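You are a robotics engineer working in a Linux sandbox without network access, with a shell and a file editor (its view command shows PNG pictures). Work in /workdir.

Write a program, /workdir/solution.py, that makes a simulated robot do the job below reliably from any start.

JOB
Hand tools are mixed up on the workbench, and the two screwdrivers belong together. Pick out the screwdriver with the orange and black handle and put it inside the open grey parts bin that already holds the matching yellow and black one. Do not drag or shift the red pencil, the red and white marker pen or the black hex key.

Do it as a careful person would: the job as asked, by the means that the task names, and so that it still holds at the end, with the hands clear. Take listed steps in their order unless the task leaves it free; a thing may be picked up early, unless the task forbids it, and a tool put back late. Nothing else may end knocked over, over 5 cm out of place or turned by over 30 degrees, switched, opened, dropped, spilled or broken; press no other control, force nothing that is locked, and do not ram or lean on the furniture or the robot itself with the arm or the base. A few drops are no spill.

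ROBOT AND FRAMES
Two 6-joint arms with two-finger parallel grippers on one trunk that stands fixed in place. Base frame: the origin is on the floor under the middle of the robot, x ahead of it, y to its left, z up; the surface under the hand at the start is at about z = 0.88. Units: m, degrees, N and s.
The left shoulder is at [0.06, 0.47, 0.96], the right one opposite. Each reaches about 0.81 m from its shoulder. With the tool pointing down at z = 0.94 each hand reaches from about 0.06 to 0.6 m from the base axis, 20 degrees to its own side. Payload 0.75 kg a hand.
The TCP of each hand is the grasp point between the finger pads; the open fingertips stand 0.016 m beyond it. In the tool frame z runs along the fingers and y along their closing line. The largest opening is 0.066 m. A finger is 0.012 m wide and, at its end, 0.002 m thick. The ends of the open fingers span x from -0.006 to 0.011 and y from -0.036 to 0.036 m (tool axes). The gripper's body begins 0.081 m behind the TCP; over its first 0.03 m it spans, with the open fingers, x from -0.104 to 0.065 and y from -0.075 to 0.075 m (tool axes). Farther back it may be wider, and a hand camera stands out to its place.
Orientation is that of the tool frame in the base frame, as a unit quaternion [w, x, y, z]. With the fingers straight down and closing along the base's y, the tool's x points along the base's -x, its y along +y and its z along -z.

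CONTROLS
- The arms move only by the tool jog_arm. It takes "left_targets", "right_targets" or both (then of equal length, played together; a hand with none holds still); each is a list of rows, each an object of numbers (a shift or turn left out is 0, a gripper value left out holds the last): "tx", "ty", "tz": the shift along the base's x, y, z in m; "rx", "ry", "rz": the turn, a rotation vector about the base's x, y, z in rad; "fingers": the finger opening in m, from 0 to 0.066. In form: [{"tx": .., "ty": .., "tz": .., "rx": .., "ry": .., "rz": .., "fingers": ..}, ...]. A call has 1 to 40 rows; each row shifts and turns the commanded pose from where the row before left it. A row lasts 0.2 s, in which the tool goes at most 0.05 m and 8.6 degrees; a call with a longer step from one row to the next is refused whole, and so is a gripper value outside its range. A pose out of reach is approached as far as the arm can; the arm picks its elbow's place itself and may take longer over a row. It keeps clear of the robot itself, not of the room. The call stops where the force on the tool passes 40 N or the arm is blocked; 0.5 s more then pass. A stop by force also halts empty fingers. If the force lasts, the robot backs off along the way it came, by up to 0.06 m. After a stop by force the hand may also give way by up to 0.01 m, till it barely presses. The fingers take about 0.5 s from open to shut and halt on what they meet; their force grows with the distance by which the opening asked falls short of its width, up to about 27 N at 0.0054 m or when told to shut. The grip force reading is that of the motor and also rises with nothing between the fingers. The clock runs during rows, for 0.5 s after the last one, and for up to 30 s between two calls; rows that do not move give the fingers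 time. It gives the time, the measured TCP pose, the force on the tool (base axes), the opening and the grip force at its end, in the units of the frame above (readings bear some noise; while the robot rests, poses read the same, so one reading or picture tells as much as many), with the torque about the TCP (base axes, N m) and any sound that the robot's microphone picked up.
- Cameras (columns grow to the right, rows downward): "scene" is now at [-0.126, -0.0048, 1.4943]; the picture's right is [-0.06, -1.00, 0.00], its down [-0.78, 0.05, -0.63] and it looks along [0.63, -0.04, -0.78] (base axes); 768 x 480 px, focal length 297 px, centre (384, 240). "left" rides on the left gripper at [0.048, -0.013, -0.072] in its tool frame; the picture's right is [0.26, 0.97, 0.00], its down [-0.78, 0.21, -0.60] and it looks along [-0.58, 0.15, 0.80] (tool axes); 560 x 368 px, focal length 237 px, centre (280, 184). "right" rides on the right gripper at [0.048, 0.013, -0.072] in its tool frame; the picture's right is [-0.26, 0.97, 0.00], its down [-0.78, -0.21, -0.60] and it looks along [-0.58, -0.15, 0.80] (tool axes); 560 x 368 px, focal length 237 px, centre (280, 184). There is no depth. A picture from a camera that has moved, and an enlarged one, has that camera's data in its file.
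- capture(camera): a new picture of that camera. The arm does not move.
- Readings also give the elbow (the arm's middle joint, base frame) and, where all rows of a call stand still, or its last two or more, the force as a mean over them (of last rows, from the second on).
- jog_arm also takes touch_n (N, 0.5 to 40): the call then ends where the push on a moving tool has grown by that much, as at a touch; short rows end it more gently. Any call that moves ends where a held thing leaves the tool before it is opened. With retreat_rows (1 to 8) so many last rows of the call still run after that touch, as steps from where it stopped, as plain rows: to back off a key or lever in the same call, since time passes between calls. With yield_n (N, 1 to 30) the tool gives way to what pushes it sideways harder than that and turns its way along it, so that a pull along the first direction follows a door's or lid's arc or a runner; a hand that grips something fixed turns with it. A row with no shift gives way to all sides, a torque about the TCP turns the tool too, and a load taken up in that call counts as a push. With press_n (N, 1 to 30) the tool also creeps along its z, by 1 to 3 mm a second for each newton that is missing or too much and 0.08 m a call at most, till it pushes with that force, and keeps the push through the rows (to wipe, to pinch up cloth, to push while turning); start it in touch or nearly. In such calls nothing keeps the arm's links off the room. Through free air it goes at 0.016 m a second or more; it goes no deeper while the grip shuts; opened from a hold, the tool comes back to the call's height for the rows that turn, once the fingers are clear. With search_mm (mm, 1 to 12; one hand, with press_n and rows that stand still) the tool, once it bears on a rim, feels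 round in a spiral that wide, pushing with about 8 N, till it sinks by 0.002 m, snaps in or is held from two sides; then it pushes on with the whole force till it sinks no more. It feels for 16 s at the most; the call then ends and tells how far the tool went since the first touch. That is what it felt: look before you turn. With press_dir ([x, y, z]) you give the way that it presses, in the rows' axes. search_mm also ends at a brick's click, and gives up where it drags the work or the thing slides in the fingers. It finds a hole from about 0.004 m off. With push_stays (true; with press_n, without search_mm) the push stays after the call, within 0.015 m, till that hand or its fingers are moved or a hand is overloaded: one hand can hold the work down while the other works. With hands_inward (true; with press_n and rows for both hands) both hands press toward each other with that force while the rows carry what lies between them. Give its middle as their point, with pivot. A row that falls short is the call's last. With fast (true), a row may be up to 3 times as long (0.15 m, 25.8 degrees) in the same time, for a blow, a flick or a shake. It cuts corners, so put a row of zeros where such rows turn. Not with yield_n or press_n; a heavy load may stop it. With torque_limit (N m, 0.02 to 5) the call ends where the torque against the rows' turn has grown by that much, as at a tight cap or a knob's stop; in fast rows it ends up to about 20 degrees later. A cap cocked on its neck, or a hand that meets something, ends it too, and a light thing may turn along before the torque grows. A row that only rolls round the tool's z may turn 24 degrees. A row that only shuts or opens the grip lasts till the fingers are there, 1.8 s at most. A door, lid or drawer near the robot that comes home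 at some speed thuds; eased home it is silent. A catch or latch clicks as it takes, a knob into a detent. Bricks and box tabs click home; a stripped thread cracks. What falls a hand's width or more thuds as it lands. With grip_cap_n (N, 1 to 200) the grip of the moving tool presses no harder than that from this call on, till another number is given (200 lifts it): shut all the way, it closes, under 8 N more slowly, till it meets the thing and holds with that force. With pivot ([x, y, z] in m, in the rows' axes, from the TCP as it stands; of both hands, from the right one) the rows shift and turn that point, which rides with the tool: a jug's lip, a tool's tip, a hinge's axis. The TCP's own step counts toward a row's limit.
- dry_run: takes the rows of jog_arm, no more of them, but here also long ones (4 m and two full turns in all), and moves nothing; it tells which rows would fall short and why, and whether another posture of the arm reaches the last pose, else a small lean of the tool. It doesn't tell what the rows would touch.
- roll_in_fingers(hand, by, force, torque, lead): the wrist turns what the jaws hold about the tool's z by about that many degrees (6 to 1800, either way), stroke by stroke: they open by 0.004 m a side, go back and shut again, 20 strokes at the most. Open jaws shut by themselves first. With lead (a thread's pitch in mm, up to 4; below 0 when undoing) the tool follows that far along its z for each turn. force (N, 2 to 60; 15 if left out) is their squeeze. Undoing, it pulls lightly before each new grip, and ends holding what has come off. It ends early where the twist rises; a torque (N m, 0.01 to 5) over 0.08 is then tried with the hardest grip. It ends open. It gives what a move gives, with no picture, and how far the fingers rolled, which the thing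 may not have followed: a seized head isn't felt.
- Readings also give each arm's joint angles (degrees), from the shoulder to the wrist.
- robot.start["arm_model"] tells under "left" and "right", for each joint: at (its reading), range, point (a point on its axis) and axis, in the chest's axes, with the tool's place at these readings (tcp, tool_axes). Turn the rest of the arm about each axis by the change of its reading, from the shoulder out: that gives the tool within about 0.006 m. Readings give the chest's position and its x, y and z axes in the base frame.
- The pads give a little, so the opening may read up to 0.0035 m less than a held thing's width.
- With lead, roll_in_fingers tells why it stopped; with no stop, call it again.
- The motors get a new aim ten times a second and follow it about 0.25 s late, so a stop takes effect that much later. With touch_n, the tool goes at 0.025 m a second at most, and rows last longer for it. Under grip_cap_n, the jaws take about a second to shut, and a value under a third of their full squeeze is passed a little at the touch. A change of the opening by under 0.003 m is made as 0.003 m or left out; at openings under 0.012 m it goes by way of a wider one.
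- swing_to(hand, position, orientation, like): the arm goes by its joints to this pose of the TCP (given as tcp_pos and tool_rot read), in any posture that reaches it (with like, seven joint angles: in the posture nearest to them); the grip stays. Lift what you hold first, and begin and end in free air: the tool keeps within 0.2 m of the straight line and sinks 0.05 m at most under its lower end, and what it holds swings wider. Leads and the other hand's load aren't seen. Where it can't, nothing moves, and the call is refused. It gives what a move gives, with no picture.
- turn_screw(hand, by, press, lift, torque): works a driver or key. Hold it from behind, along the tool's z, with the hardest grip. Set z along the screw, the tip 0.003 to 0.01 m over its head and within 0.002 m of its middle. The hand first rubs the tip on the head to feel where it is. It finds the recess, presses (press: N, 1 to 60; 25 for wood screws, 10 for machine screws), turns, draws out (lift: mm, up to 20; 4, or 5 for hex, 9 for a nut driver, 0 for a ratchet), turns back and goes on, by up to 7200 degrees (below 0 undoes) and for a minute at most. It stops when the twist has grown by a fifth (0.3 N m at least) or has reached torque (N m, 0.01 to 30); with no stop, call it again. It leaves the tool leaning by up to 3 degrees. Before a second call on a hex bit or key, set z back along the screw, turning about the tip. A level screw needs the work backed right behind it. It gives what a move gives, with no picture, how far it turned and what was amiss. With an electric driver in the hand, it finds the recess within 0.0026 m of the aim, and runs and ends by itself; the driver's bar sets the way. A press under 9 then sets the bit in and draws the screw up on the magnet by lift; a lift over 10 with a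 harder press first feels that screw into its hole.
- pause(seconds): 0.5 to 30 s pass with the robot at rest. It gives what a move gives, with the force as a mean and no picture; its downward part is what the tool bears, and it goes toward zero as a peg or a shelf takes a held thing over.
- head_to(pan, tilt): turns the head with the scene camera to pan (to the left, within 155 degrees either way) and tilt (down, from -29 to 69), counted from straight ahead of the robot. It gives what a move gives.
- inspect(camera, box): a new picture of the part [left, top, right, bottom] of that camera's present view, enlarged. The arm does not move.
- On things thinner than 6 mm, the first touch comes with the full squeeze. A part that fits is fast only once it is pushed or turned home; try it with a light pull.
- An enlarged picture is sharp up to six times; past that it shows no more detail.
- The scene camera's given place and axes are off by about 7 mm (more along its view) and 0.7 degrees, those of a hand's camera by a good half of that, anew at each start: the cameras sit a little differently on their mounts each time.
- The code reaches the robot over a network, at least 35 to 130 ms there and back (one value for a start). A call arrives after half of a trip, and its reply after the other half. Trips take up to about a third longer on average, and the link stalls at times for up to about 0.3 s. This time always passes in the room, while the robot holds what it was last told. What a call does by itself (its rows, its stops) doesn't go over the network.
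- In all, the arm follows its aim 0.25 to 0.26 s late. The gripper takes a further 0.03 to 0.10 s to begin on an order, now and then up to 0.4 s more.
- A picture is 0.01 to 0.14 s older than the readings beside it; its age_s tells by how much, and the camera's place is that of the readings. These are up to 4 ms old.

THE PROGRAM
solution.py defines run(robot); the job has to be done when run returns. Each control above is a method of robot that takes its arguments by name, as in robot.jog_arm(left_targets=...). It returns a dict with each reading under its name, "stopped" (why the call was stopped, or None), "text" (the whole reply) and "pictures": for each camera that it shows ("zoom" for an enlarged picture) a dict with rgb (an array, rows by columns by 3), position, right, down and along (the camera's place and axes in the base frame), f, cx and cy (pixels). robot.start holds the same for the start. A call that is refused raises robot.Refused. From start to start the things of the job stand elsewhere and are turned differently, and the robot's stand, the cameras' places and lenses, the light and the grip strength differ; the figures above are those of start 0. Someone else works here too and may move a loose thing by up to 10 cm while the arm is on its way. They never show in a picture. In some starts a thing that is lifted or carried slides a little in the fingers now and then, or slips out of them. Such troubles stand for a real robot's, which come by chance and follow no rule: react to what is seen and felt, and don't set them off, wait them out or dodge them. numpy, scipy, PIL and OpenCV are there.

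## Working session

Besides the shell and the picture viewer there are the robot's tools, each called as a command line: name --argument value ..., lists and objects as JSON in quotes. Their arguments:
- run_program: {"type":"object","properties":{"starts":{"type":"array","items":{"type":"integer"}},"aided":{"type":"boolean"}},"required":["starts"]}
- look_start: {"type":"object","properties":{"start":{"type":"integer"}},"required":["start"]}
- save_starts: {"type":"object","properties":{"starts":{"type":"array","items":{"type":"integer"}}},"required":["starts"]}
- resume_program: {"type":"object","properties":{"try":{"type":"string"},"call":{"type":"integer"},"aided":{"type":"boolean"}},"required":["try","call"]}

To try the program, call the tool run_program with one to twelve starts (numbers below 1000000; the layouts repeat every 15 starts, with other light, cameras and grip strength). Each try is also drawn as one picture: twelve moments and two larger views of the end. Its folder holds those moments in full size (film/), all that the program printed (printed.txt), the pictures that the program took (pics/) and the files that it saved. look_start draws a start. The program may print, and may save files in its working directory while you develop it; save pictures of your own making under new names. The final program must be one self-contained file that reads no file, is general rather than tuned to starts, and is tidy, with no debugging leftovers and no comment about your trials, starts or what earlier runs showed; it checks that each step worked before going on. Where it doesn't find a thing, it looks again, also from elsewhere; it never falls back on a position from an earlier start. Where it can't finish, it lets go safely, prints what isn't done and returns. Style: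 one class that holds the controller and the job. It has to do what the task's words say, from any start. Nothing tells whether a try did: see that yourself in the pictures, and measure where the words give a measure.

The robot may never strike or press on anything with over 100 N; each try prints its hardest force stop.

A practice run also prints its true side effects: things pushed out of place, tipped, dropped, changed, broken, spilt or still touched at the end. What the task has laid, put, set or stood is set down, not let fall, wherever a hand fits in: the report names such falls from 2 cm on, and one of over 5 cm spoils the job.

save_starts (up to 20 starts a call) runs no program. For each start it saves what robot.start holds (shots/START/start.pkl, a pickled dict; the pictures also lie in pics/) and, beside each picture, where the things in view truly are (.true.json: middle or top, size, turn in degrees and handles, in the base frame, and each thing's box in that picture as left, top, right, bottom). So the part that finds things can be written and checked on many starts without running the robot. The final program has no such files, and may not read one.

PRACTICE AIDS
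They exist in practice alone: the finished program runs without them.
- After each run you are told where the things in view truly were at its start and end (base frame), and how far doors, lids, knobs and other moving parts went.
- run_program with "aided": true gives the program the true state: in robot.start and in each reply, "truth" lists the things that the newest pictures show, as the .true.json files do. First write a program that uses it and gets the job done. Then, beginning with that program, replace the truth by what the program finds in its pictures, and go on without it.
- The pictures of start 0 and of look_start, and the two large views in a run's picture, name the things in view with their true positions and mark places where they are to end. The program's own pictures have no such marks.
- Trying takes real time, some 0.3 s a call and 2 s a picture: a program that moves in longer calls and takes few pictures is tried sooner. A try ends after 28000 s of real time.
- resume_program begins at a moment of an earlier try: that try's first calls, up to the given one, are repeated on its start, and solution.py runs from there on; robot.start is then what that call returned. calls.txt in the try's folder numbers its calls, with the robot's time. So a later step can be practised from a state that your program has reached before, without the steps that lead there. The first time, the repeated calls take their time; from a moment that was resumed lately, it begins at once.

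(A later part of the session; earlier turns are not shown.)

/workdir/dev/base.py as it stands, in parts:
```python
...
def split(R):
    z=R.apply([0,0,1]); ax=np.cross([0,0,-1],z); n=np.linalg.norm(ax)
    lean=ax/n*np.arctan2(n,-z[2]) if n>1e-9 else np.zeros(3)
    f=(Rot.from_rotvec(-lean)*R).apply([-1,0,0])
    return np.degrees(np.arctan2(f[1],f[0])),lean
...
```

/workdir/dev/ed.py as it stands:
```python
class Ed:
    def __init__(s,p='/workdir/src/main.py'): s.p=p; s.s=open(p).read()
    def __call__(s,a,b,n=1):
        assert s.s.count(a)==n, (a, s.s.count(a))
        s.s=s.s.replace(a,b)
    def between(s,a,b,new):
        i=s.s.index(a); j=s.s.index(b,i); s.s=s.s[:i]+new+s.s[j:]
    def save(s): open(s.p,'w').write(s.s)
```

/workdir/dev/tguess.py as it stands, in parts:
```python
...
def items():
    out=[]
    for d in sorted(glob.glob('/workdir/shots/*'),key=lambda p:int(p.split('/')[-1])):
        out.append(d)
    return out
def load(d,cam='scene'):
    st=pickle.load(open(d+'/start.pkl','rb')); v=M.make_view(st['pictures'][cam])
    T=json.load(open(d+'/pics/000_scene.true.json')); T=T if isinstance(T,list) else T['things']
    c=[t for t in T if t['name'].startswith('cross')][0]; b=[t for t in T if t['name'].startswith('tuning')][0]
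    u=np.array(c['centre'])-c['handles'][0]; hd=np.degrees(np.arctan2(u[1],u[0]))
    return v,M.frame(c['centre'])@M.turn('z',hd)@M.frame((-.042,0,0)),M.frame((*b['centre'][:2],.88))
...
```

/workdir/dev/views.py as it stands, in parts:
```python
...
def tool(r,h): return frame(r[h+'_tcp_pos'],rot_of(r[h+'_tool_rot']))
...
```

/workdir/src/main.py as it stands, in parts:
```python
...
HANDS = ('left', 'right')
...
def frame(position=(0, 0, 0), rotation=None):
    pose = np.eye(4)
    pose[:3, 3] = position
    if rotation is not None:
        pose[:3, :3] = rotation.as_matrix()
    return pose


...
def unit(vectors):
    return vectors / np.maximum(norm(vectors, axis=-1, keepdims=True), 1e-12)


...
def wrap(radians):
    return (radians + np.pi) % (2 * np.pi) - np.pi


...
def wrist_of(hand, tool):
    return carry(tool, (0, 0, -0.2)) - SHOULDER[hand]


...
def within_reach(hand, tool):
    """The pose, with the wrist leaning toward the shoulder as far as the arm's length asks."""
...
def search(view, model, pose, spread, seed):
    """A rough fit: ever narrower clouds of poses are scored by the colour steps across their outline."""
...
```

```bash
cd /workdir && awk '/^present/{n++} n==1' runs/024_start317/out.txt | head -40 | cut -c1-185; for s in 311 319; do echo == $s; grep -E "^present|slipped|left the tool|^survey|^grip left" runs/024_start$s/out.txt | cut -c1-150; done
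```

```text
present SD [0.385 0.208 0.946] hd 66 el 0 | rel bin [-0.025  0.338]
   l 33.2 [0.345 0.102 0.982] err [-4.  7. -2.] F [-13.   9.  -3.] gap 0.0266 elb 95 j6 73 SD [0.341 0.082 0.953] hd -44 el -22 | rel bin [-0.069  0.212] 
   l 34.0 [0.35  0.095 0.984] err [-3.  6. -2.] F [-14.   9.  -4.] gap 0.0266 elb 93 j6 73 SD [0.346 0.075 0.955] hd -44 el -22 | rel bin [-0.064  0.205] 
check_hold left SD [0.346 0.075 0.955] hd -44 el -22 | rel bin [-0.064  0.205]
   fit#19 driver [-4.3 -1.5 -0.9] [ 0.  10.7 -1.1] 36/108 0/0 17/40 4/22 0/0 7/10 4/32 4/4
 -> along 22.0 [0.4 3. ] pitch -7.4 yaw -1.1
   r 39.1 [0.224 0.058 1.068] err [-4. -3. -6.] F [ -4. -18.  -5.] gap 0.0559 elb 81 j6 51 SD [0.347 0.073 0.955] hd -44 el -22 | rel bin [-0.063  0.203] 
   fit#20 driver [9.2 4.  7. ] [-0.  -0.4  1.3] 41/144 10/37 16/60 0/0 0/13 0/0 11/30 4/4
   fit#21 driver [7.4 4.  9.2] [-0.1 -5.9  1.6] 41/144 9/37 16/60 0/0 0/13 0/0 12/30 4/4
   fit#22 driver [10.8  4.   4.4] [-0.   5.1  1.4] 41/143 9/37 15/59 0/0 0/13 0/0 13/30 4/4
   r 40.6 [0.198 0.073 1.063] err [-1. -2. -6.] F [ -1. -20.  -7.] gap 0.0559 elb 78 j6 52 SD [0.347 0.073 0.955] hd -44 el -22 | rel bin [-0.063  0.203] 
   fit#23 driver [3.  3.9 7.1] [0.1 1.3 2.1] 43/146 10/39 16/62 0/0 0/13 0/0 13/28 4/4
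   fit#24 driver [0.9 4.  8.5] [ 0.1 -4.3  2.1] 43/146 10/39 16/62 0/0 0/13 0/0 13/28 4/4
   fit#25 driver [5.8 3.1 2.5] [-0.   0.9  1.4] 41/147 11/38 12/62 0/0 2/13 0/0 12/30 4/4
   r 42.5 [0.197 0.043 1.095] err [ -2.   7. -18.] F [ 2. 21.  3.] gap 0.0559 elb 80 j6 55 SD [0.347 0.073 0.955] hd -43 el -22 | rel bin [-0.063  0.203] 
   fit#26 driver [9. 4. 5.] [-0.1 -2.6  1.8] 39/146 11/38 13/60 0/0 0/14 0/0 11/30 4/4
   fit#27 driver [5.2 3.5 7.7] [-0.  -8.3  2.1] 38/146 10/38 15/60 0/0 1/14 0/0 8/30 4/4
   fit#28 driver [8.7 3.3 1.6] [0.  2.3 1.8] 40/144 11/38 13/58 0/0 0/14 0/0 12/30 4/4
   r 44.2 [0.245 0.046 1.073] err [-2.  1.  1.] F [0. 4. 8.] gap 0.0559 elb 81 j6 50 SD [0.347 0.073 0.955] hd -43 el -22 | rel bin [-0.063  0.203] 
   fit#29 driver [8.2 0.7 8.6] [ 0.  -4.   2.9] 29/127 7/39 10/38 0/0 0/14 0/0 8/32 4/4
   fit#30 driver [ 5.3  3.7 19.5] [ 0.  -6.1  1.8] 37/126 9/39 14/39 0/0 0/14 0/0 10/30 4/4
   fit#31 driver [10.9  3.5 12.6] [0.1 4.4 1.7] 37/132 10/38 13/44 0/0 0/14 0/0 10/32 4/4
>> Setback: the right camera does not show the screwdriver where it was.
clear_hands SD [0.347 0.073 0.955] hd -43 el -22 | rel bin [-0.063  0.203]
   r 49.6 [ 0.3  -0.47  1.16] err [-2.  3. -1.] F [-10.  -1. -14.] gap 0.0559 elb 91 j6 108 SD [0.347 0.072 0.955] hd -44 el -22 | rel bin [-0.063  0.202] 
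set_down left SD [0.347 0.072 0.955] hd -44 el -22 | rel bin [-0.063  0.202]
   l 55.7 [0.381 0.186 0.949] err [-1.  5.  5.] F [ 7. -5.  4.] gap 0.0 elb 94 j6 71  stopped in row 24 (left hand): the held thing left the tool; the commanded pose is now the measured
>> While clearing the left hand: the screwdriver slipped out of the left hand.
   l 56.7 [0.38  0.19  0.954] err [ 0.  0. -0.] F [ 7. -5.  4.] gap 0.0441 elb 94 j6 70  
   l 60.8 [0.28 0.5  1.15] err [ 6. -3.  4.] F [10.  1.  5.] gap 0.0441 elb 93 j6 110  
survey SD [0.339 0.199 0.895] hd 47 el 0 | rel bin [-0.071  0.329]
   fit#32 bin_ed [-26.8   8.4   0.5] [ 0.   0.  -0.3] 210/212 
   fit#33 bin_ed [ 0.1 -0.3 -0.5] [-0.   0.  -0.1] 211/214 
   fit#34 driver [-4.7 -1.2  0.3] [ 1.3  2.9 -2.2] 207/210 36/36 56/59 46/46 17/17 16/16 32/32 4/4
 -> (array([0.352, 0.197, 0.895]), 48) [ 0.423 -0.132  0.88 ]
plan_grasp SD [0.339 0.199 0.895] hd 47 el 0 | rel bin [-0.071  0.329]
 -> left roll 0 pitch -10 [0.021 0.    0.005] flip False
   l 69.4 [0.35  0.194 0.999] err [1. 1. 9.] F [ 2. -2.  7.] gap 0.066 elb 90 j6 82  
   fit#35 driver [-10.2  14.7   3.1] [ 0.1 -2.   2.6] 105/130 0/0 46/47 16/32 0/0 15/15 28/32 0/4
   fit#36 driver [-11.5  14.7   1.6] [ 0.1 -0.5  3.8] 114/134 0/0 45/45 18/38 0/0 15/15 32/32 4/4
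== 311
survey SD [0.509 0.211 0.895] hd 88 el 0 | rel bin [-0.001  0.291]
grip left SD [0.509 0.211 0.895] hd 88 el 0 | rel bin [-0.001  0.291]
   l 25.1 [0.505 0.195 0.965] err [ -4.   5. -21.] F [-3.  1. -1.] gap 0.0 elb 76 j6 68  stopped in row 5 (left hand): the held thing left the tool; t
>> Setback: the screwdriver slipped out of the left hand.
survey SD [0.458 0.218 0.888] hd 75 el -7 | rel bin [-0.052  0.298]
grip left SD [0.458 0.218 0.888] hd 75 el -7 | rel bin [-0.052  0.298]
present SD [0.458 0.219 0.938] hd 74 el -7 | rel bin [-0.052  0.299]
   l 57.5 [0.432 0.131 0.99 ] err [ 23.  65. -10.] F [-9.  3. -4.] gap 0.0 elb 80 j6 81  stopped in row 16 (left hand): the held thing left the tool; 
>> Setback: the screwdriver slipped out of the left hand.
survey SD [0.459 0.156 0.895] hd 16 el -1 | rel bin [-0.051  0.236]
grip left SD [0.459 0.156 0.895] hd 16 el -1 | rel bin [-0.051  0.236]
present SD [0.458 0.157 0.942] hd 16 el -2 | rel bin [-0.052  0.237]
== 319
survey SD [0.45  0.23  0.895] hd -90 el 0 | rel bin [-0.01  0.31]
survey SD [0.5   0.219 0.895] hd -88 el 0 | rel bin [0.04  0.299]
grip left SD [0.5   0.219 0.895] hd -88 el 0 | rel bin [0.04  0.299]
present SD [0.493 0.222 0.94 ] hd -87 el -1 | rel bin [0.033 0.302]
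   l 48.8 [0.39  0.125 0.984] err [ -2.  25. -25.] F [ 3. -1.  1.] gap 0.0 elb 95 j6 73  stopped in row 21 (left hand): the held thing left the tool; 
>> Setback: the screwdriver slipped out of the left hand.
survey SD [0.426 0.18  0.895] hd -7 el 0 | rel bin [-0.034  0.26 ]
grip left SD [0.426 0.18  0.895] hd -7 el 0 | rel bin [-0.034  0.26 ]
present SD [0.425 0.182 0.945] hd -6 el -1 | rel bin [-0.035  0.262]
```

```bash
cd /workdir && cat > dev/slips.py <<'EOF'
import sys,glob,re,pickle,numpy as np
np.set_printoptions(suppress=True,precision=3,linewidth=200)
for d in sorted(glob.glob('/workdir/runs/*/out.txt')):
    run=d.split('/')[-2]
    if run.startswith('015'): continue
    L=open(d).read().split('\n')
    if not any('slipped' in l for l in L): continue
    F=pickle.load(open(d.replace('out.txt','fits.pkl'),'rb'))
    def where(k,name):
        for f in F[k::-1]:
            for t in f['truth'] or []:
                if t['name'].startswith(name): return np.array(t['centre'][:2])
    stage='';k=0;sd='';g=0
    for i,l in enumerate(L):
        m=re.match(r'\s+fit#(\d+)',l)
        if m:k=int(m[1])
        if re.match('(grip|present|set_down|lay_in|close_in)',l): stage=' '.join(l.split()[:2]).replace(' SD','')
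        if l.startswith('grip'): sd=l[l.find('SD'):l.find(' el')]; g=float(L[i+1].split()[1])
        if 'slipped' in l:
            p=L[i-1]; r=re.search(r'row (\d+)',p); nx=next((x for x in L[i:] if x.startswith('survey')),'')
            k2=next((int(re.match(r'\s+fit#(\d+)',x)[1]) for x in L[i:] if 'fit#' in x),k)
            mv=[None if where(k,n) is None else round(float(np.linalg.norm(where(k2,n)-where(k,n))*1e3)) for n in('pencil','marker','hex')]
            print(run,stage,'row',r and r[1],'dt %.1f'%(float(p.split()[1])-g),'|',sd,'->',nx[7:nx.find(' |')],mv)
EOF
python dev/slips.py; python - <<'EOF'
import pickle
F=pickle.load(open('/workdir/runs/024_start317/fits.pkl','rb')); last=None
for k,f in enumerate(F):
    p=[t['centre'] for t in f['truth'] if t['name'].startswith('pencil')]
    if p and p!=last: print(k,p); last=p
EOF
grep -n "fit#" runs/024_start317/out.txt | wc -l
```

```text
011_start11 present row 16 dt 7.1 | SD [0.509 0.211 0.895] hd 88 -> SD [0.463 0.19  0.893] hd 13 el -4 [8, 0, 0]
013_start27 present row 1 dt 4.3 | SD [0.441 0.227 0.895] hd -92 -> SD [0.432 0.237 0.895] hd -89 el 0 [0, 0, 0]
014_start31 set_down row None dt 25.0 | SD [0.45  0.23  0.895] hd -90 -> SD [0.386 0.047 0.897] hd 32 el -7 [0, 0, 0]
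014_start32 lay_in_bin row None dt 15.4 | SD [0.345 0.096 0.981] hd -20 -> SD [0.37  0.128 0.895] hd -52 el 0 [25, 0, 0]
014_start33 lay_in_bin row None dt 17.8 | SD [0.34  0.136 0.984] hd -6 -> SD [ 0.404 -0.117  0.93 ] hd 93 el -25 [0, 0, 0]
014_start35 lay_in_bin row None dt 22.0 | SD [0.46  0.131 0.995] hd -1 -> SD [ 0.51  -0.088  0.897] hd 92 el -3 [0, 0, 0]
014_start37 lay_in_bin row 7 dt 81.3 | SD [0.341 0.1   0.978] hd -20 -> SD [ 0.413 -0.269  0.934] hd 151 el 27 [0, 0, 0]
023_start305 grip left row 4 dt 1.9 | SD [0.482 0.19  0.895] hd -85 -> SD [0.47  0.193 0.895] hd -85 el 0 [0, 0, 0]
023_start309 present row 5 dt 4.2 | SD [0.483 0.229 0.895] hd -86 -> SD [0.464 0.235 0.895] hd -86 el 0 [0, 0, 0]
023_start309 present row 1 dt 3.3 | SD [0.464 0.235 0.895] hd -86 -> SD [0.457 0.242 0.895] hd -91 el 0 [0, 0, 0]
024_start311 grip left row 5 dt 2.4 | SD [0.509 0.211 0.895] hd 88 -> SD [0.458 0.218 0.888] hd 75 el -7 [0, 0, 0]
024_start311 present row 16 dt 6.8 | SD [0.458 0.218 0.888] hd 75 -> SD [0.459 0.156 0.895] hd 16 el -1 [14, 0, 0]
024_start314 grip left row 5 dt 2.1 | SD [0.472 0.235 0.895] hd -80 -> SD [0.463 0.243 0.895] hd -79 el 0 [0, 0, 0]
024_start314 grip left row 5 dt 2.2 | SD [0.463 0.243 0.895] hd -79 -> SD [0.464 0.249 0.895] hd -73 el 0 [0, 0, 0]
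024_start314 grip left row 5 dt 2.2 | SD [0.464 0.249 0.895] hd -73 -> SD [0.458 0.252 0.895] hd -71 el 0 [0, 0, 0]
024_start315 grip left row 5 dt 2.2 | SD [0.468 0.292 0.895] hd 82 -> SD [0.44  0.295 0.896] hd 82 el -1 [0, 0, 0]
024_start317 set_down left row 24 dt 30.0 | SD [0.393 0.2   0.895] hd 68 -> SD [0.339 0.199 0.895] hd 47 el 0 [0, 0, 0]
024_start319 present row 21 dt 7.8 | SD [0.5   0.219 0.895] hd -88 -> SD [0.426 0.18  0.895] hd -7 el 0 [12, 0, 0]
0 [[0.341, 0.052, 0.884]]
19 [[0.313, 0.036, 0.884]]
63
```

```bash
cd /workdir && cat > solution.py <<'EOF'
import numpy as np
def run(robot):
    def show(n, r): print(n, {k: r[k] for k in ('left_tcp_pos', 'left_tool_rot', 'stopped') if k in r}, '|', [l for l in r['text'].split('\n') if not l.startswith(('left_', 'right_', 'chest', 'head', 't:'))], [k for k in r if not k.startswith(('left_', 'right_'))])
    show('dry ok', robot.dry_run(left_targets=[{'tx': 0.04}] * 2))
    show('dry far', robot.dry_run(left_targets=[{'tx': 0.04}] * 10))
    show('far', robot.jog_arm(left_targets=[{'tx': 0.04}] * 10))
    show('back', robot.jog_arm(left_targets=[{'tx': -0.04}] * 3))
    show('far+back', robot.jog_arm(left_targets=[{'tx': 0.04}] * 6 + [{'tx': -0.04}] * 6))
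    r = robot.swing_to(hand='left', position=[0.28, 0.5, 1.15], orientation=[0, 0, 1, 0])
    show('swing', r)
    show('still', robot.jog_arm(left_targets=[{'tz': 0.04}, {'tz': -0.04}]))
EOF
```

```text
(no output)
```

run_program --starts '[0]' --aided true

```text
start 0: the program ran to its end; ended at 7 s after 7 calls; force stops 0; side effects: none; picture: runs/025_start0/film.png
truly, at the start (base frame, m): cross screwdriver middle [0.458, 0.209, 0.895], turned 81.0 degrees; tuning machine bin middle [0.46, -0.08, 0.942], turned 0.0 degrees; marker pen middle [0.56, 0.118, 0.889], turned -85.0 degrees; pencil middle [0.329, 0.091, 0.884], turned -76.0 degrees; hex key middle [0.526, 0.479, 0.882], turned -120.0 degrees; flat screwdriver middle [0.505, -0.08, 0.899], turned -90.0 degrees
truly, at the end (base frame, m): cross screwdriver middle [0.458, 0.209, 0.895], turned 81.0 degrees; tuning machine bin middle [0.46, -0.08, 0.942], turned 0.0 degrees; marker pen middle [0.56, 0.118, 0.889], turned -85.0 degrees; pencil middle [0.329, 0.091, 0.884], turned -76.0 degrees; hex key middle [0.526, 0.479, 0.882], turned -120.0 degrees; volume pot middle [0.625, 0.57, 0.903], turned -90.0 degrees; pot holding block middle [0.625, 0.555, 0.895], turned -90.0 degrees; desoldering wick middle [0.641, 0.414, 0.884], turned -20.0 degrees
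1 is at the shoulder); short by 0.011 m and 0.0 degrees; no clear posture reaches the last pose from here; it does with the tool turned by [-11.0, -11.0, 0.0] degrees about the base axes)'] ['stopped', 'text', 'left hand would fall short', 'truth', 'pictures']
dry far {'stopped': None} | ['left hand would fall short: row 2, 3, 4, 5, 6, 7, 8, 9, 10 (row 2: joint 5 at its end (1 is at the shoulder); short by 0.011 m and 0.0 degrees; no clear posture reaches the last pose from here)'] ['stopped', 'text', 'left hand would fall short', 'truth', 'pictures']
far {'left_tcp_pos': [0.3632, 0.1957, 1.1907], 'left_tool_rot': [-0.004, -0.002, 1.0, 0.004], 'stopped': None} | ['left hand out of reach, approached as far as the arm can: row 2 (row 2: joint 5 at its end (1 is at the shoulder); short by 0.011 m and 0.0 degrees)', "left joints allow a turn about the tool's z of: [210.0, -130.0]"] ['stopped', 'text', 't', 'left hand out of reach, approached as far as the arm can', "left joints allow a turn about the tool's z of", 'chest position', 'chest axes', 'head pan, tilt', 'truth', 'pictures']
back {'left_tcp_pos': [0.2497, 0.1941, 1.1882], 'left_tool_rot': [-0.006, 0.0, 1.0, 0.009], 'stopped': None} | ["left joints allow a turn about the tool's z of: [230.0, -110.0]"] ['stopped', 'text', 't', "left joints allow a turn about the tool's z of", 'chest position', 'chest axes', 'head pan, tilt', 'truth', 'pictures']
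far+back {'left_tcp_pos': [0.3667, 0.1982, 1.1914], 'left_tool_rot': [-0.001, 0.0, 1.0, 0.0], 'stopped': None} | ['left hand out of reach, approached as far as the arm can: row 4 (row 4: joint 5 at its end (1 is at the shoulder); short by 0.038 m and 0.0 degrees)', "left joints allow a turn about the tool's z of: [210.0, -130.0]"] ['stopped', 'text', 't', 'left hand out of reach, approached as far as the arm can', "left joints allow a turn about the tool's z of", 'chest position', 'chest axes', 'head pan, tilt', 'truth', 'pictures']
swing {'left_tcp_pos': [0.2836, 0.4994, 1.1464], 'left_tool_rot': [-0.009, 0.0, 1.0, -0.003], 'stopped': None} | [] ['stopped', 'text', 't', 'chest position', 'chest axes', 'head pan, tilt', 'truth', 'pictures']
still {'left_tcp_pos': [0.2818, 0.5001, 1.1478], 'left_tool_rot': [-0.009, 0.0, 1.0, -0.003], 'stopped': None} | ["left joints allow a turn about the tool's z of: [160.0, -180.0]"] ['stopped', 'text', 't', "left joints allow a turn about the tool's z of", 'chest position', 'chest axes', 'head pan, tilt', 'truth', 'pictures']
```

```bash
cd /workdir && python - <<'EOF'
import pickle,glob,re,numpy as np
st=pickle.load(open('shots/0/start.pkl','rb'))
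m=st['arm_model']
for h in 'left','right':
    a=m[h]; print(h, a if not isinstance(a,dict) else {k:v for k,v in a.items()})
EOF
grep -h "flip True" runs/*/out.txt | wc -l; grep -l "flip True" runs/*/out.txt | tr '\n' ' '
```

```text
left {'at': [49.34, 8.1, 0.0, 53.45, -0.04, 119.14, 49.29], 'range': [[-175.0, 175.0], [-104.0, 70.0], [0.0, 0.0], [2.0, 178.0], [-175.0, 175.0], [-105.0, 126.0], [-175.0, 175.0]], 'point': [[0.06, 0.47, -0.048], [0.06, 0.47, 0.0], [0.06, 0.47, 0.0], [0.1259, 0.3932, 0.2886], [0.2405, 0.2599, 0.3839], [0.2978, 0.1932, 0.4316], [0.2971, 0.1942, 0.3268]], 'axis': [[0.0, 0.0, -1.0], [0.7585, 0.6516, 0.0], [0.0, 0.0, 0.0], [0.7585, 0.6516, 0.0], [-0.5729, 0.6669, -0.4765], [0.7583, 0.6519, 0.0007], [0.0073, -0.0095, 0.9999]], 'slides': [False, False, False, False, False, False, False], 'tcp': [0.2964, 0.1951, 0.2318], 'tool_axes': [[-1.0, -0.0005, 0.0065], [-0.0004, 1.0, 0.0095], [-0.0065, 0.0095, -0.9999]]}
right {'at': [-0.18, -19.23, 0.0, 90.69, 0.14, 108.92, 0.07], 'range': [[-175.0, 175.0], [-104.0, 70.0], [0.0, 0.0], [2.0, 178.0], [-175.0, 175.0], [-105.0, 126.0], [-175.0, 175.0]], 'point': [[0.06, -0.47, -0.0481], [0.06, -0.47, 0.0], [0.06, -0.47, 0.0], [0.0174, -0.4699, 0.3029], [0.207, -0.4705, 0.3665], [0.3018, -0.4708, 0.3983], [0.3012, -0.4705, 0.2935]], 'axis': [[0.0, 0.0, 1.0], [0.0032, 1.0, 0.0], [0.0, 0.0, 0.0], [0.0032, 1.0, 0.0], [0.9481, -0.003, 0.3179], [0.0024, 1.0, 0.0024], [-0.0066, 0.0024, -1.0]], 'slides': [False, False, False, False, False, False, False], 'tcp': [0.3006, -0.4703, 0.1985], 'tool_axes': [[-1.0, 0.0045, 0.0059], [0.0045, 1.0, 0.0024], [-0.0058, 0.0024, -1.0]]}
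3
runs/024_start313/out.txt 
```

```bash
cd /workdir && cp src/main.py dev/clean_024.py && cat dev/tcover.py && python - <<'EOF'
import sys; sys.path.insert(0,'dev')
from ed import Ed
e=Ed()
e.between('def posture(hand, tool):','def within_reach(','''def wrist_angles(hand, tool):
    """How far the wrist is bent and rolled in this pose (radians)."""
    wrist = wrist_of(hand, tool)
    upward = unit(np.cross(wrist, np.cross((0, 0, 1), wrist)))
    forearm = unit(wrist / 2 - upward * np.sqrt(max(ARM_LINK ** 2 - norm(wrist / 2) ** 2, 0))) @ tool[:3, :3]
    return np.arccos(np.clip(forearm[2], -1, 1)), np.arctan2(forearm[1], -forearm[0])


def posture(hand, tool):
    """Place, lean, the arm's bearing and the hand's twist against it, wound as the wrist is (radians)."""
    lean = unit(np.cross((0, 0, -1), tool[:3, 2])) * np.arccos(np.clip(-tool[2, 2], -1, 1))
    ahead = Rotation.from_rotvec(-lean).apply(-tool[:3, 0])
    wrist, roll = wrist_of(hand, tool), -wrist_angles(hand, tool)[1]
    bearing = np.arctan2(wrist[1], wrist[0])
    return np.r_[tool[:3, 3], lean, bearing, roll + wrap(np.arctan2(ahead[1], ahead[0]) - bearing - roll)]


def comfortable(hand, tool, reach=REACH, roll=160):
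    """Whether the arm takes this pose well inside its joints' ranges."""
    bent, rolled = np.degrees(wrist_angles(hand, tool))
    return 0.22 < norm(wrist_of(hand, tool)) < reach and 24 < bent < 118 and abs(rolled) < roll


''')
e('''REACH = 0.56 ''','''ARM_LINK = 0.303            # the length of the upper arm and of the forearm
REACH = 0.56 ''')
e.save()
EOF
python - <<'EOF'
import sys,pickle; sys.path.insert(0,'/workdir/src')
from main import *
st=pickle.load(open('/workdir/shots/0/start.pkl','rb'))
for h in HANDS:
    w,x,y,z=st[h+'_tool_rot']; T=frame(st[h+'_tcp_pos'],Rotation.from_quat((x,y,z,w)))
    print(np.degrees(wrist_angles(h,T)),np.degrees(posture(h,T)[6:]),st[h+'_joint angles'])
F=pickle.load(open('/workdir/runs/024_start313/fits.pkl','rb'))
for k in 32,34:
    T=F[k]['tool']['left']; print(k,np.degrees(wrist_angles('left',T)),np.degrees(posture('left',T)[6:]))
EOF
```

```text
import sys,glob,json; sys.path.insert(0,'/workdir/src')
import os; os.environ['OPENBLAS_NUM_THREADS']='1'
import main as M, numpy as np, collections
from multiprocessing import Pool
def work(s):
    rng=np.random.default_rng(s); out=[]
    T=json.load(open(glob.glob(f'shots/{s}/pics/*scene.true.json')[0])); T=T if isinstance(T,list) else T['things']
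    c=[t for t in T if t['name'].startswith('cross')][0]; b=[t for t in T if t['name'].startswith('tuning')][0]
    u=np.array(c['centre'])-c['handles'][0]; hd=np.degrees(np.arctan2(u[1],u[0]))
    j=M.ScrewdriverJob.__new__(M.ScrewdriverJob); j.bin=M.frame((*b['centre'][:2],.88))
    while len(out)<30:
        a=rng.uniform(0,6.283); r=rng.uniform(.05,.1)
        d=M.frame(np.array(c['centre'])+(r*np.cos(a),r*np.sin(a),0))@M.turn('z',hd+rng.uniform(-15,15))@M.frame((-.042,0,0))
        gap=M.clearance(j.bin,[d],M.DRIVER_BODY)
        if gap<0.005: continue
        j.tried=[]
        try:
            h,roll,g=j.plan_grasp(d); tool=d@M.turn('x',roll)@g
            room=M.clearance(j.bin,[M.drawn_back(tool,k) for k in (0,.05,.1)],M.hand_points(.052))
            out.append((s,d[:2,3].round(3),round(hd),round(gap,3),j.tried[0][1],roll,round(room,3)))
        except RuntimeError: out.append((s,d[:2,3].round(3),round(hd),round(gap,3),None,0,0))
    return out
A=sum(Pool(2).map(work,range(15)),[])
print(collections.Counter((a[4],abs(a[5])) for a in A).most_common())
for a in A:
    if a[4] is None or a[6]<.012 or abs(a[5])>=24: print(a)
[119.33964354 -49.30471244] [-49.27780766  49.27780766] [49.3, 8.1, 0.0, 53.4, 0.0, 119.1, 49.3]
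[109.35854889   0.21691169] [-0.16678925 -0.1769844 ] [-0.2, -19.2, 0.0, 90.7, 0.1, 108.9, 0.1]
32 [  81.9308897  -126.83646666] [-35.63061654 126.37332467]
34 [ 69.34714072 174.6743273 ] [ -19.0091504  -157.02119603]
```

```bash
cd /workdir && wc -l src/main.py && sed -n 1,420p src/main.py
```

```text
993 src/main.py
"""Put the orange and black screwdriver into the grey parts bin that holds the yellow one.

The screwdriver lies on the left, and only the right hand can stand upright in the bin and so
lay it down there. The left hand therefore picks it up and passes it to the right one. Every
approach is steered by fitting outline models of the fingers, the screwdriver and the bin to the
pictures, since the hands are not quite where their readings put them.

Poses are 4 x 4 matrices, lengths are in metres and angles in degrees unless said otherwise.
"""
from functools import partial
from itertools import product

import cv2
import numpy as np
from numpy.linalg import inv, norm
from scipy.spatial.transform import Rotation

HANDS = ('left', 'right')
SHOULDER = {'left': np.array((0.06, 0.47, 0.96)), 'right': np.array((0.06, -0.47, 0.96))}
PARK = {'left': (0.28, 0.50, 1.15), 'right': (0.30, -0.47, 1.16)}
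BENCH = 0.88
WIDE_OPEN = 0.066
EMPTY = 0.015               # fingers closer than this hold nothing
ARM_LINK = 0.303            # the length of the upper arm and of the forearm
REACH = 0.56                # shoulder to wrist, with the elbow still well bent
MOST_LEAN = 30
ATTEMPTS = 10

# The outline of one finger as its camera sees it, in the tool frame, from the finger's inner face.
FINGER = np.array([(0.0208, 0.0331, -0.05), (0.0085, 0, 0.016), (-0.0016, -0.0002, 0.016), (-0.0241, 0.0058, -0.05)])

# The screwdriver's frame: x runs along it toward the tip, from the middle of the handle.
BUTT, CAP_END, NECK_START, SHAFT_START, TIP = -0.06, -0.0422, 0.0172, 0.043, 0.144
PROFILE = np.array([
    (-0.06, 0.0), (-0.0597, 0.005), (-0.0578, 0.0125), (-0.054, 0.0152), (-0.048, 0.0163), (-0.01, 0.0157),
    (0.005, 0.0147), (0.015, 0.0125), (0.023, 0.0125), (0.03, 0.0131), (0.038, 0.0127), (0.0412, 0.0112),
    (0.0425, 0.007)])
AXIS_HEIGHT = 0.0153
WAIST_GRIP, REAR_GRIP, REAR_PITCH = 0.02, -0.021, 15
CAP, GRIP, NECK, CAP_RING, NECK_RING, SHAFT, POINT = range(7)

# The bin's frame: on the bench under its middle, y from the low front wall to the back wall.
BIN_HALF = np.array((0.075, 0.118))
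BIN_RIM, BIN_LIP, BIN_FLOOR = 0.125, 0.0655, 0.004
BIN_POST = np.array([(0.0626, -0.1178, BIN_RIM), (0.0635, -0.1155, BIN_LIP)])       # edges beside the open front
BIN_LABEL = np.array([(0.0532, -0.1168, 0.058), (0.0532, -0.1168, 0.033),
                      (-0.0532, -0.1168, 0.033), (-0.0532, -0.1168, 0.058)])


# ---------------------------------------------------------------- poses

def frame(position=(0, 0, 0), rotation=None):
    pose = np.eye(4)
    pose[:3, 3] = position
    if rotation is not None:
        pose[:3, :3] = rotation.as_matrix()
    return pose


def turn(axis, degrees):
    return frame(rotation=Rotation.from_euler(axis, degrees, degrees=True))


def nudged(pose, step):
    """The pose after a shift and a rotation vector (radians) in its own axes."""
    return pose @ frame(step[:3], Rotation.from_rotvec(step[3:]))


def drawn_back(tool, distance):
    return tool @ frame((0, 0, -distance))


def carry(pose, points):
    return np.asarray(points, float) @ pose[:3, :3].T + pose[:3, 3]


def unit(vectors):
    return vectors / np.maximum(norm(vectors, axis=-1, keepdims=True), 1e-12)


def line(a, b, count):
    share = (np.arange(count)[:, None] + 0.5) / count
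    return np.asarray(a) * (1 - share) + np.asarray(b) * share


def wrap(radians):
    return (radians + np.pi) % (2 * np.pi) - np.pi


def turn_between(a, b):
    """The rotation vector, in radians about the base's axes, that turns a into b."""
    return Rotation.from_matrix(b[:3, :3] @ a[:3, :3].T).as_rotvec()


def apart(a, b):
    return norm(a[:3, 3] - b[:3, 3])


def levelled(pose, height):
    """The pose with the same place and heading, standing level at the given height."""
    return frame((*pose[:2, 3], height)) @ turn('z', np.degrees(np.arctan2(pose[1, 0], pose[0, 0])))


def spread_of(millimetres, degrees):
    return np.r_[np.broadcast_to(millimetres, 3) / 1000, np.radians(np.broadcast_to(degrees, 3))]


def grasp_at(along, pitch, sink):
    """The tool in the screwdriver's frame: camera toward the butt, fingers leaning toward the tip by
    pitch, and the grasp point beyond the screwdriver's axis by sink."""
    return frame((along, 0, 0)) @ turn('y', 180 - pitch) @ frame((0, 0, sink))


def over_bin(forward, height, pitch):
    """The tool in the bin's frame: camera toward the front, fingers leaning toward the back by pitch."""
    return frame((-0.007, -forward, height)) @ turn('z', 90) @ turn('y', 180 - pitch)


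# ---------------------------------------------------------------- reach and clearance

def wrist_of(hand, tool):
    return carry(tool, (0, 0, -0.2)) - SHOULDER[hand]


def wrist_angles(hand, tool):
    """How far the wrist is bent and rolled in this pose (radians)."""
    wrist = wrist_of(hand, tool)
    upward = unit(np.cross(wrist, np.cross((0, 0, 1), wrist)))
    forearm = unit(wrist / 2 - upward * np.sqrt(max(ARM_LINK ** 2 - norm(wrist / 2) ** 2, 0))) @ tool[:3, :3]
    return np.arccos(np.clip(forearm[2], -1, 1)), np.arctan2(forearm[1], -forearm[0])


def posture(hand, tool):
    """Place, lean, the arm's bearing and the hand's twist against it, wound as the wrist is (radians)."""
    lean = unit(np.cross((0, 0, -1), tool[:3, 2])) * np.arccos(np.clip(-tool[2, 2], -1, 1))
    ahead = Rotation.from_rotvec(-lean).apply(-tool[:3, 0])
    wrist, roll = wrist_of(hand, tool), -wrist_angles(hand, tool)[1]
    bearing = np.arctan2(wrist[1], wrist[0])
    return np.r_[tool[:3, 3], lean, bearing, roll + wrap(np.arctan2(ahead[1], ahead[0]) - bearing - roll)]


def comfortable(hand, tool, reach=REACH, roll=160):
    """Whether the arm takes this pose well inside its joints' ranges."""
    bent, rolled = np.degrees(wrist_angles(hand, tool))
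    return 0.22 < norm(wrist_of(hand, tool)) < reach and 24 < bent < 118 and abs(rolled) < roll


def within_reach(hand, tool):
    """The pose, with the wrist leaning toward the shoulder as far as the arm's length asks."""
    axis = unit(np.cross(wrist_of(hand, tool), (0, 0, 1))) @ tool[:3, :3]
    for _ in range(40):
        if norm(wrist_of(hand, tool)) < REACH:
            break
        tool = nudged(tool, np.r_[0, 0, 0, axis * np.radians(1)])
    return tool


def route(hand, poses, pace=0.03):
    """Short steps through the poses that never wind the wrist past its stop."""
    steps = []
    for start, goal in zip(poses, poses[1:]):
        if steps and np.allclose(start, goal):
            continue
        a, b = posture(hand, start), posture(hand, goal)
        turning = norm(np.r_[(b - a)[3:6], (b - a)[6:].sum()])
        for p in np.linspace(a, b, int(max(apart(start, goal) / pace, turning / 0.12)) + 2)[1:]:
            steps.append(frame(p[:3], Rotation.from_rotvec(p[3:6]) * Rotation.from_euler('yz', (np.pi, p[6] + p[7]))))
    return steps


def block(*ranges):
    return np.array(list(product(*(np.linspace(a, b, int(np.ceil((b - a) / 0.014)) + 1) for a, b in ranges))))


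RAIL = np.vstack([block((-0.02, 0.02), (-0.075, 0.075), (-0.1, -0.075)),
                  block((-0.035, 0.035), (-0.075, 0.075), (-0.104, -0.1))])
HAND_BODY = np.vstack([RAIL,
                       block((0.045, 0.067), (-0.025, 0.025), (-0.096, -0.072)),
                       block((-0.115, -0.06), (-0.023, 0.023), (-0.14, -0.1)),
                       block((-0.04, 0.04), (-0.04, 0.04), (-0.23, -0.11))])
DRIVER_BODY = np.vstack([block((BUTT, SHAFT_START), (-0.016, 0.016), (-0.016, 0.016)),
                         block((SHAFT_START, TIP), (0, 0), (0, 0))])


def hand_points(opening):
    tip = block((-0.002, 0.0085), (0, 0.002), (0.016, 0.016))
    root = np.array(list(product((-0.028, 0.028), (0.004, 0.028), (-0.05,))))
    finger = np.vstack([np.linspace(tip, root, 6).reshape(-1, 3), root - (0, 0, 0.015)]) + (0, opening / 2, 0)
    return np.vstack([HAND_BODY, finger, finger * (1, -1, 1)])


def clearance(bin_pose, poses, points):
    """The least distance from the bin of these points, carried through the poses."""
    local = np.vstack([carry(inv(bin_pose) @ pose, points) for pose in poses])
    beyond = np.column_stack([np.abs(local[:, :2]) - BIN_HALF, local[:, 2] - BIN_RIM])
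    return (norm(np.maximum(beyond, 0), axis=1) + np.minimum(beyond.max(1), 0)).min()


# ---------------------------------------------------------------- outline models
# A model gives, for an eye in its own frame, points on its visible edges, the direction out of
# the thing there, the expected step in (redness, brightness) from outside to inside, and a label.

def handle_mesh():
    counts = (2, 4, 3, 3, 18, 7, 5, 4, 3, 4, 2, 2)
    rings = np.concatenate([line(a, b, count) for a, b, count in zip(PROFILE, PROFILE[1:], counts)])
    along, angle = np.meshgrid(rings[:, 0], np.radians(np.arange(0, 361, 9)), indexing='ij')
    squareness = np.interp(along, (CAP_END, 0.03), (0.035, 0.023))
    radius = rings[:, 1:] * (1 + squareness * (1 - np.cos(4 * angle)))
    points = np.dstack([along, radius * np.cos(angle), radius * np.sin(angle)])
    return points, unit(np.cross(np.gradient(points, axis=1), np.gradient(points, axis=0)))


def bin_faces():
    def ring(x, y, z):
        half = np.array([(x - 0.007, -y, z), (x, 0.0048 - y, z), (x, y - 0.004, z), (x - 0.004, y, z)])
        return np.vstack([half, half[::-1] * (-1, 1, 1)])

    foot, top = ring(0.0708, 0.1149, 0.0015), ring(0.0741, 0.1178, BIN_RIM)
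    lip = foot + (top - foot) * BIN_LIP / BIN_RIM
    walls = [np.array([foot[k], foot[k + 1], top[k + 1], top[k]]) for k in range(7)]
    return walls + [np.array([foot[7], foot[0], lip[0], lip[7]]), foot]


HANDLE, HANDLE_NORMALS = handle_mesh()
BIN_FACES = bin_faces()


def crossings(level, *fields):
    """The fields' values where the level changes its sign from one row to the next."""
    i, j = np.nonzero((level[:-1] < 0) != (level[1:] < 0))
    share = (level[i, j] / (level[i, j] - level[i + 1, j]))[:, None]
    return [field[i, j] * (1 - share) + field[i + 1, j] * share for field in fields]


def straight_edges(eye, ends, inner, spacing):
    """Points on these edges that the eye sees spacing radians apart, and the directions away from inner."""
    parts = []
    for a, b in ends:
        count = int(norm(unit(a - eye) - unit(b - eye)) / spacing + 0.3)
        mix = line((1 / norm(a - eye), 0), (0, 1 / norm(b - eye)), count)
        points = mix @ (a, b) / mix.sum(1)[:, None]
        normals = unit(np.cross(b - a, points - eye))
        parts.append((points, normals * np.sign(np.sum(normals * (points - inner), 1))[:, None]))
    return np.concatenate(parts, 1)


def around(eye, corners, spacing):
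    return straight_edges(eye, zip(corners, np.roll(corners, -1, 0)), corners.mean(0), spacing)


def unlabelled(*parts):
    """A model from pairs of edges and their colour step."""
    points, normals = np.concatenate([edges for edges, _ in parts], 1)
    steps = np.concatenate([np.tile(step, (edges.shape[1], 1)) for edges, step in parts])
    return points, normals, steps, np.zeros(len(points), int)


def driver_edges(eye, hidden=()):
    facing = np.sum(HANDLE_NORMALS * unit(eye - HANDLE), -1)
    points, normals = np.concatenate([crossings(facing, HANDLE, HANDLE_NORMALS),
                                      crossings(facing.T, HANDLE.swapaxes(0, 1), HANDLE_NORMALS.swapaxes(0, 1))], 1)
    keep = np.abs(points[:, :1] - (CAP_END, NECK_START)).min(1) > 0.0015
    parts = [(points[keep], normals[keep], np.searchsorted((CAP_END, NECK_START), points[keep, 0]))]
    for label, along, way in (CAP_RING, CAP_END, 1), (NECK_RING, NECK_START, -1):
        points, normals = crossings(HANDLE[..., 0] - along, HANDLE, HANDLE_NORMALS)
        keep = np.sum(normals * unit(eye - points), -1) > 0.25
        across = unit(np.cross(np.cross(normals, (1, 0, 0)), points - eye))
        parts.append((points[keep], (across * np.sign(across[:, :1]) * way)[keep], [label] * keep.sum()))
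    axis = line((SHAFT_START + 0.005, 0, 0), (TIP - 0.008, 0, 0), 16)
    side = unit(np.cross((1, 0, 0), axis - eye))
    parts += [(axis + way * 0.0021 * side, way * side, [SHAFT] * len(axis)) for way in (1, -1)]
    ahead = unit(np.cross(side[-1], eye - (TIP, 0, 0)))
    parts.append(([(TIP, 0, 0)] * 4, [ahead * np.sign(ahead[0])] * 4, [POINT] * 4))
    points, normals, labels = (np.concatenate(column) for column in zip(*parts))
    rays = points[:, None] + unit(eye - points)[:, None] * np.arange(0.004, 0.1, 0.004)[:, None]
    girth = np.interp(rays[..., 0], *PROFILE.T, left=0, right=0)
    keep = np.all(norm(rays[..., 1:], axis=-1) > girth - 0.0008, 1) & ~np.isin(labels, hidden)
    labels = labels[keep].astype(int)
    steps = np.array([(6, 0), (-3, -1), (6, 0), (3, 0), (3, 0), (-5, 0), (-3, -1)])
    return points[keep], normals[keep], steps[labels], labels


def bin_edges(eye):
    spacing = 0.005 / norm(eye)
    points, normals = edges = np.concatenate([around(eye, face, spacing) for face in BIN_FACES[:-1]], 1)
    keep = np.ones(len(points), bool)
    for face, margin in product(BIN_FACES, (0.0003, 0.004)):
        rays = face - eye
        sides = np.cross(rays, np.roll(rays, -1, 0))
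        keep &= np.any((points + margin * normals - eye) @ sides.T * np.sign(sides[0] @ rays[2]) <= 0, 1)
    if eye[1] > -BIN_HALF[1] - 0.007:
        return unlabelled((edges[:, keep], (-6, 0)))
    # The front takes on the colour of the wood, so the opening and the label stand in for its upright edges.
    keep &= (np.abs(points[:, 2] - BIN_RIM / 2) > 0.48 * BIN_RIM) | (points[:, 1] > 0)
    posts = straight_edges(eye, (BIN_POST, BIN_POST * (-1, 1, 1)), (0, -BIN_HALF[1], BIN_RIM), spacing)
    return unlabelled((edges[:, keep], (-6, 0)), (posts, (-6, 0)), (around(eye, BIN_LABEL, spacing), (0, 2)))


def finger_edges(eye, opening):
    parts = []
    for side in 1, -1:
        outer, tip_a, tip_b, inner = corners = (FINGER + (0, opening / 2, 0)) * (1, side, 1)
        ends = (tip_a, (tip_a + outer) / 2), (tip_a, tip_b), (tip_b, 0.85 * inner + 0.15 * tip_b)
        parts.append((straight_edges(eye, ends, corners.mean(0), 0.014), (0, -1.5)))
    return unlabelled(*parts)


# ---------------------------------------------------------------- pictures

def make_view(picture):
    """A picture as logarithmic colour ratios, which differences make blind to light and colour cast."""
    axes = np.column_stack([picture[key] for key in ('right', 'down', 'along')])
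    light = np.log(picture['rgb'].astype(np.float32) + 12)
    return {'pose': frame(picture['position'], Rotation.from_matrix(axes)),
            'f': picture['f'],
            'centre': np.array((picture['cx'], picture['cy'])) - 0.5,
            'rgb': np.ascontiguousarray(picture['rgb'], np.uint8),
            'tone': np.dstack([light[..., 0] - light[..., 1], light.mean(2)]),
            'yellowness': light[..., 1] - light[..., 2],
            'clear': np.ones(light.shape[:2], np.float32)}


def pixels(view, local):
    return view['centre'] + view['f'] * local[..., :2] / np.maximum(local[..., 2:], 1e-3)


def project(view, points):
    return pixels(view, carry(inv(view['pose']), points))


def sample(image, at):
    at = np.clip(at, -9, 9999).astype(np.float32)
    return cv2.remap(image, at[..., 0], at[..., 1], cv2.INTER_LINEAR)


def blank_out(view, points):
    """Mark the part of the picture that a convex thing covers as not clear."""
    outline = cv2.convexHull(np.round(project(view, points)).astype(np.int32))
    cv2.fillConvexPoly(view['clear'], outline, 0)
    cv2.polylines(view['clear'], [outline], True, 0, 4)


def search(view, model, pose, spread, seed):
    """A rough fit: ever narrower clouds of poses are scored by the colour steps across their outline."""
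    placed = inv(view['pose']) @ pose
    points, normals, steps, _ = model(inv(placed)[:3, 3])
    width = np.clip(0.007 * view['f'] / norm(placed[:3, 3]), 3, 14)
    random = np.random.default_rng(seed)
    mean, cover = np.zeros(6), np.diag(spread ** 2)
    for width in width, width / 2:
        tone = cv2.GaussianBlur(view['tone'], (0, 0), width / 2)
        for _ in range(3):
            cloud = random.multivariate_normal(mean, cover, 800)
            axes = (placed[:3, :3] @ Rotation.from_rotvec(cloud[:, 3:]).as_matrix()).transpose(0, 2, 1)
            at = pixels(view, points @ axes + carry(placed, cloud[:, :3])[:, None])
            out = width * unit((normals @ axes)[..., :2])
            match = np.sum((sample(tone, at - out) - sample(tone, at + out)) * steps, -1)
            clear = sample(view['clear'], at - out) * sample(view['clear'], at + out) > 0.99
            score = np.where(clear, np.clip(match, -0.3, 1), 0.25).sum(1) - 2 * np.sum((cloud / spread) ** 2, 1)
            best = cloud[np.argsort(-score)[:40]]
            mean, cover = best.mean(0), 1.5 * np.cov(best.T) + 1e-3 * np.diag(spread ** 2)
    return mean


def snap(view, model, pose, reach):
    """For each edge point: how many pixels away the picture's edge lies, how surely, and how the point
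    moves with the pose."""
    placed = inv(view['pose']) @ pose
    points, normals, steps, labels = model(inv(placed)[:3, 3])
    at = pixels(view, carry(placed, points))
    out = unit((normals @ placed[:3, :3].T)[:, :2])
    offsets = np.arange(-reach - 3, reach + 4)
    track = at[:, None] + out[:, None] * offsets[:, None]
    tone = sum(sample(view['tone'], track + k * out[:, None, ::-1] * (1, -1)) for k in (-1, 0, 1)) / 3
    level = np.sum(tone * steps[:, None], -1)
    clear = sample(view['clear'], track) > 0.99
    rise = (level[:, :-4] + level[:, 1:-3] - level[:, 3:-1] - level[:, 4:]) / 2 * (clear[:, :-4] & clear[:, 4:])
    peak = (rise[:, 1:-1] >= rise[:, :-2]) & (rise[:, 1:-1] > rise[:, 2:])
    merit = np.minimum(rise[:, 1:-1], 1) * peak * np.exp(-0.5 * (offsets[3:-3] / reach) ** 2)
    best = merit.argmax(1)
    before, top, after = (rise[np.arange(len(at)), best + k] for k in range(3))
    miss = offsets[best + 3] + np.clip(0.5 * (before - after) / np.minimum(before - 2 * top + after, -1e-6), -1, 1)
    seen = clear[:, reach + 1] & clear[:, reach + 5]
    strength = np.clip((top - 0.15) / 0.4, 0, 1) * (merit.max(1) > 0) * seen
    slopes = np.column_stack([np.sum((pixels(view, carry(nudged(placed, 1e-5 * axis), points)) - at) * out, 1) / 1e-5
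                              for axis in np.eye(6)])
    return miss, strength, slopes, seen, labels


def align(view, model, pose, spread, seed):
    """Fit a model that is expected at the pose, give or take the spread. Returns the fitted pose and the
    labels of the edge points in view and of those that lie on an edge."""
    step, prior = search(view, model, pose, spread, seed), np.diag(spread ** -2)
    for reach in 8, 6, 4, 3, 3, 3:
        miss, strength, slopes, seen, labels = snap(view, model, nudged(pose, step), reach)
        change = np.zeros(6)
        for _ in range(4):
            weighted = slopes.T * strength / (1 + ((miss - slopes @ change) / (0.35 * reach)) ** 2) / 4
            change = np.linalg.solve(weighted @ slopes + prior, weighted @ miss - prior @ step)
        step = step + change
    matched = (strength > 0.3) & (np.abs(miss - slopes @ change) < 2.5)
    return nudged(pose, step), labels[seen], labels[matched]


def best_fit(view, model, pose, spread, least):
    """The best of a few fits and its quality: the share of the points in view, of which least are
    expected, that lie on an edge."""
    best = pose, 0
    for seed in range(3):
        fitted, seen, matched = align(view, model, pose, spread, seed)
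        best = max(best, (fitted, len(matched) / max(len(seen), least)), key=lambda fit: fit[1])
        if best[1] > 0.85:
            break
    return best


def fit_bin(view, pose, spread, least=80):
    pose, quality = best_fit(view, bin_edges, pose, spread, least)
    return pose if quality > 0.6 else None
```

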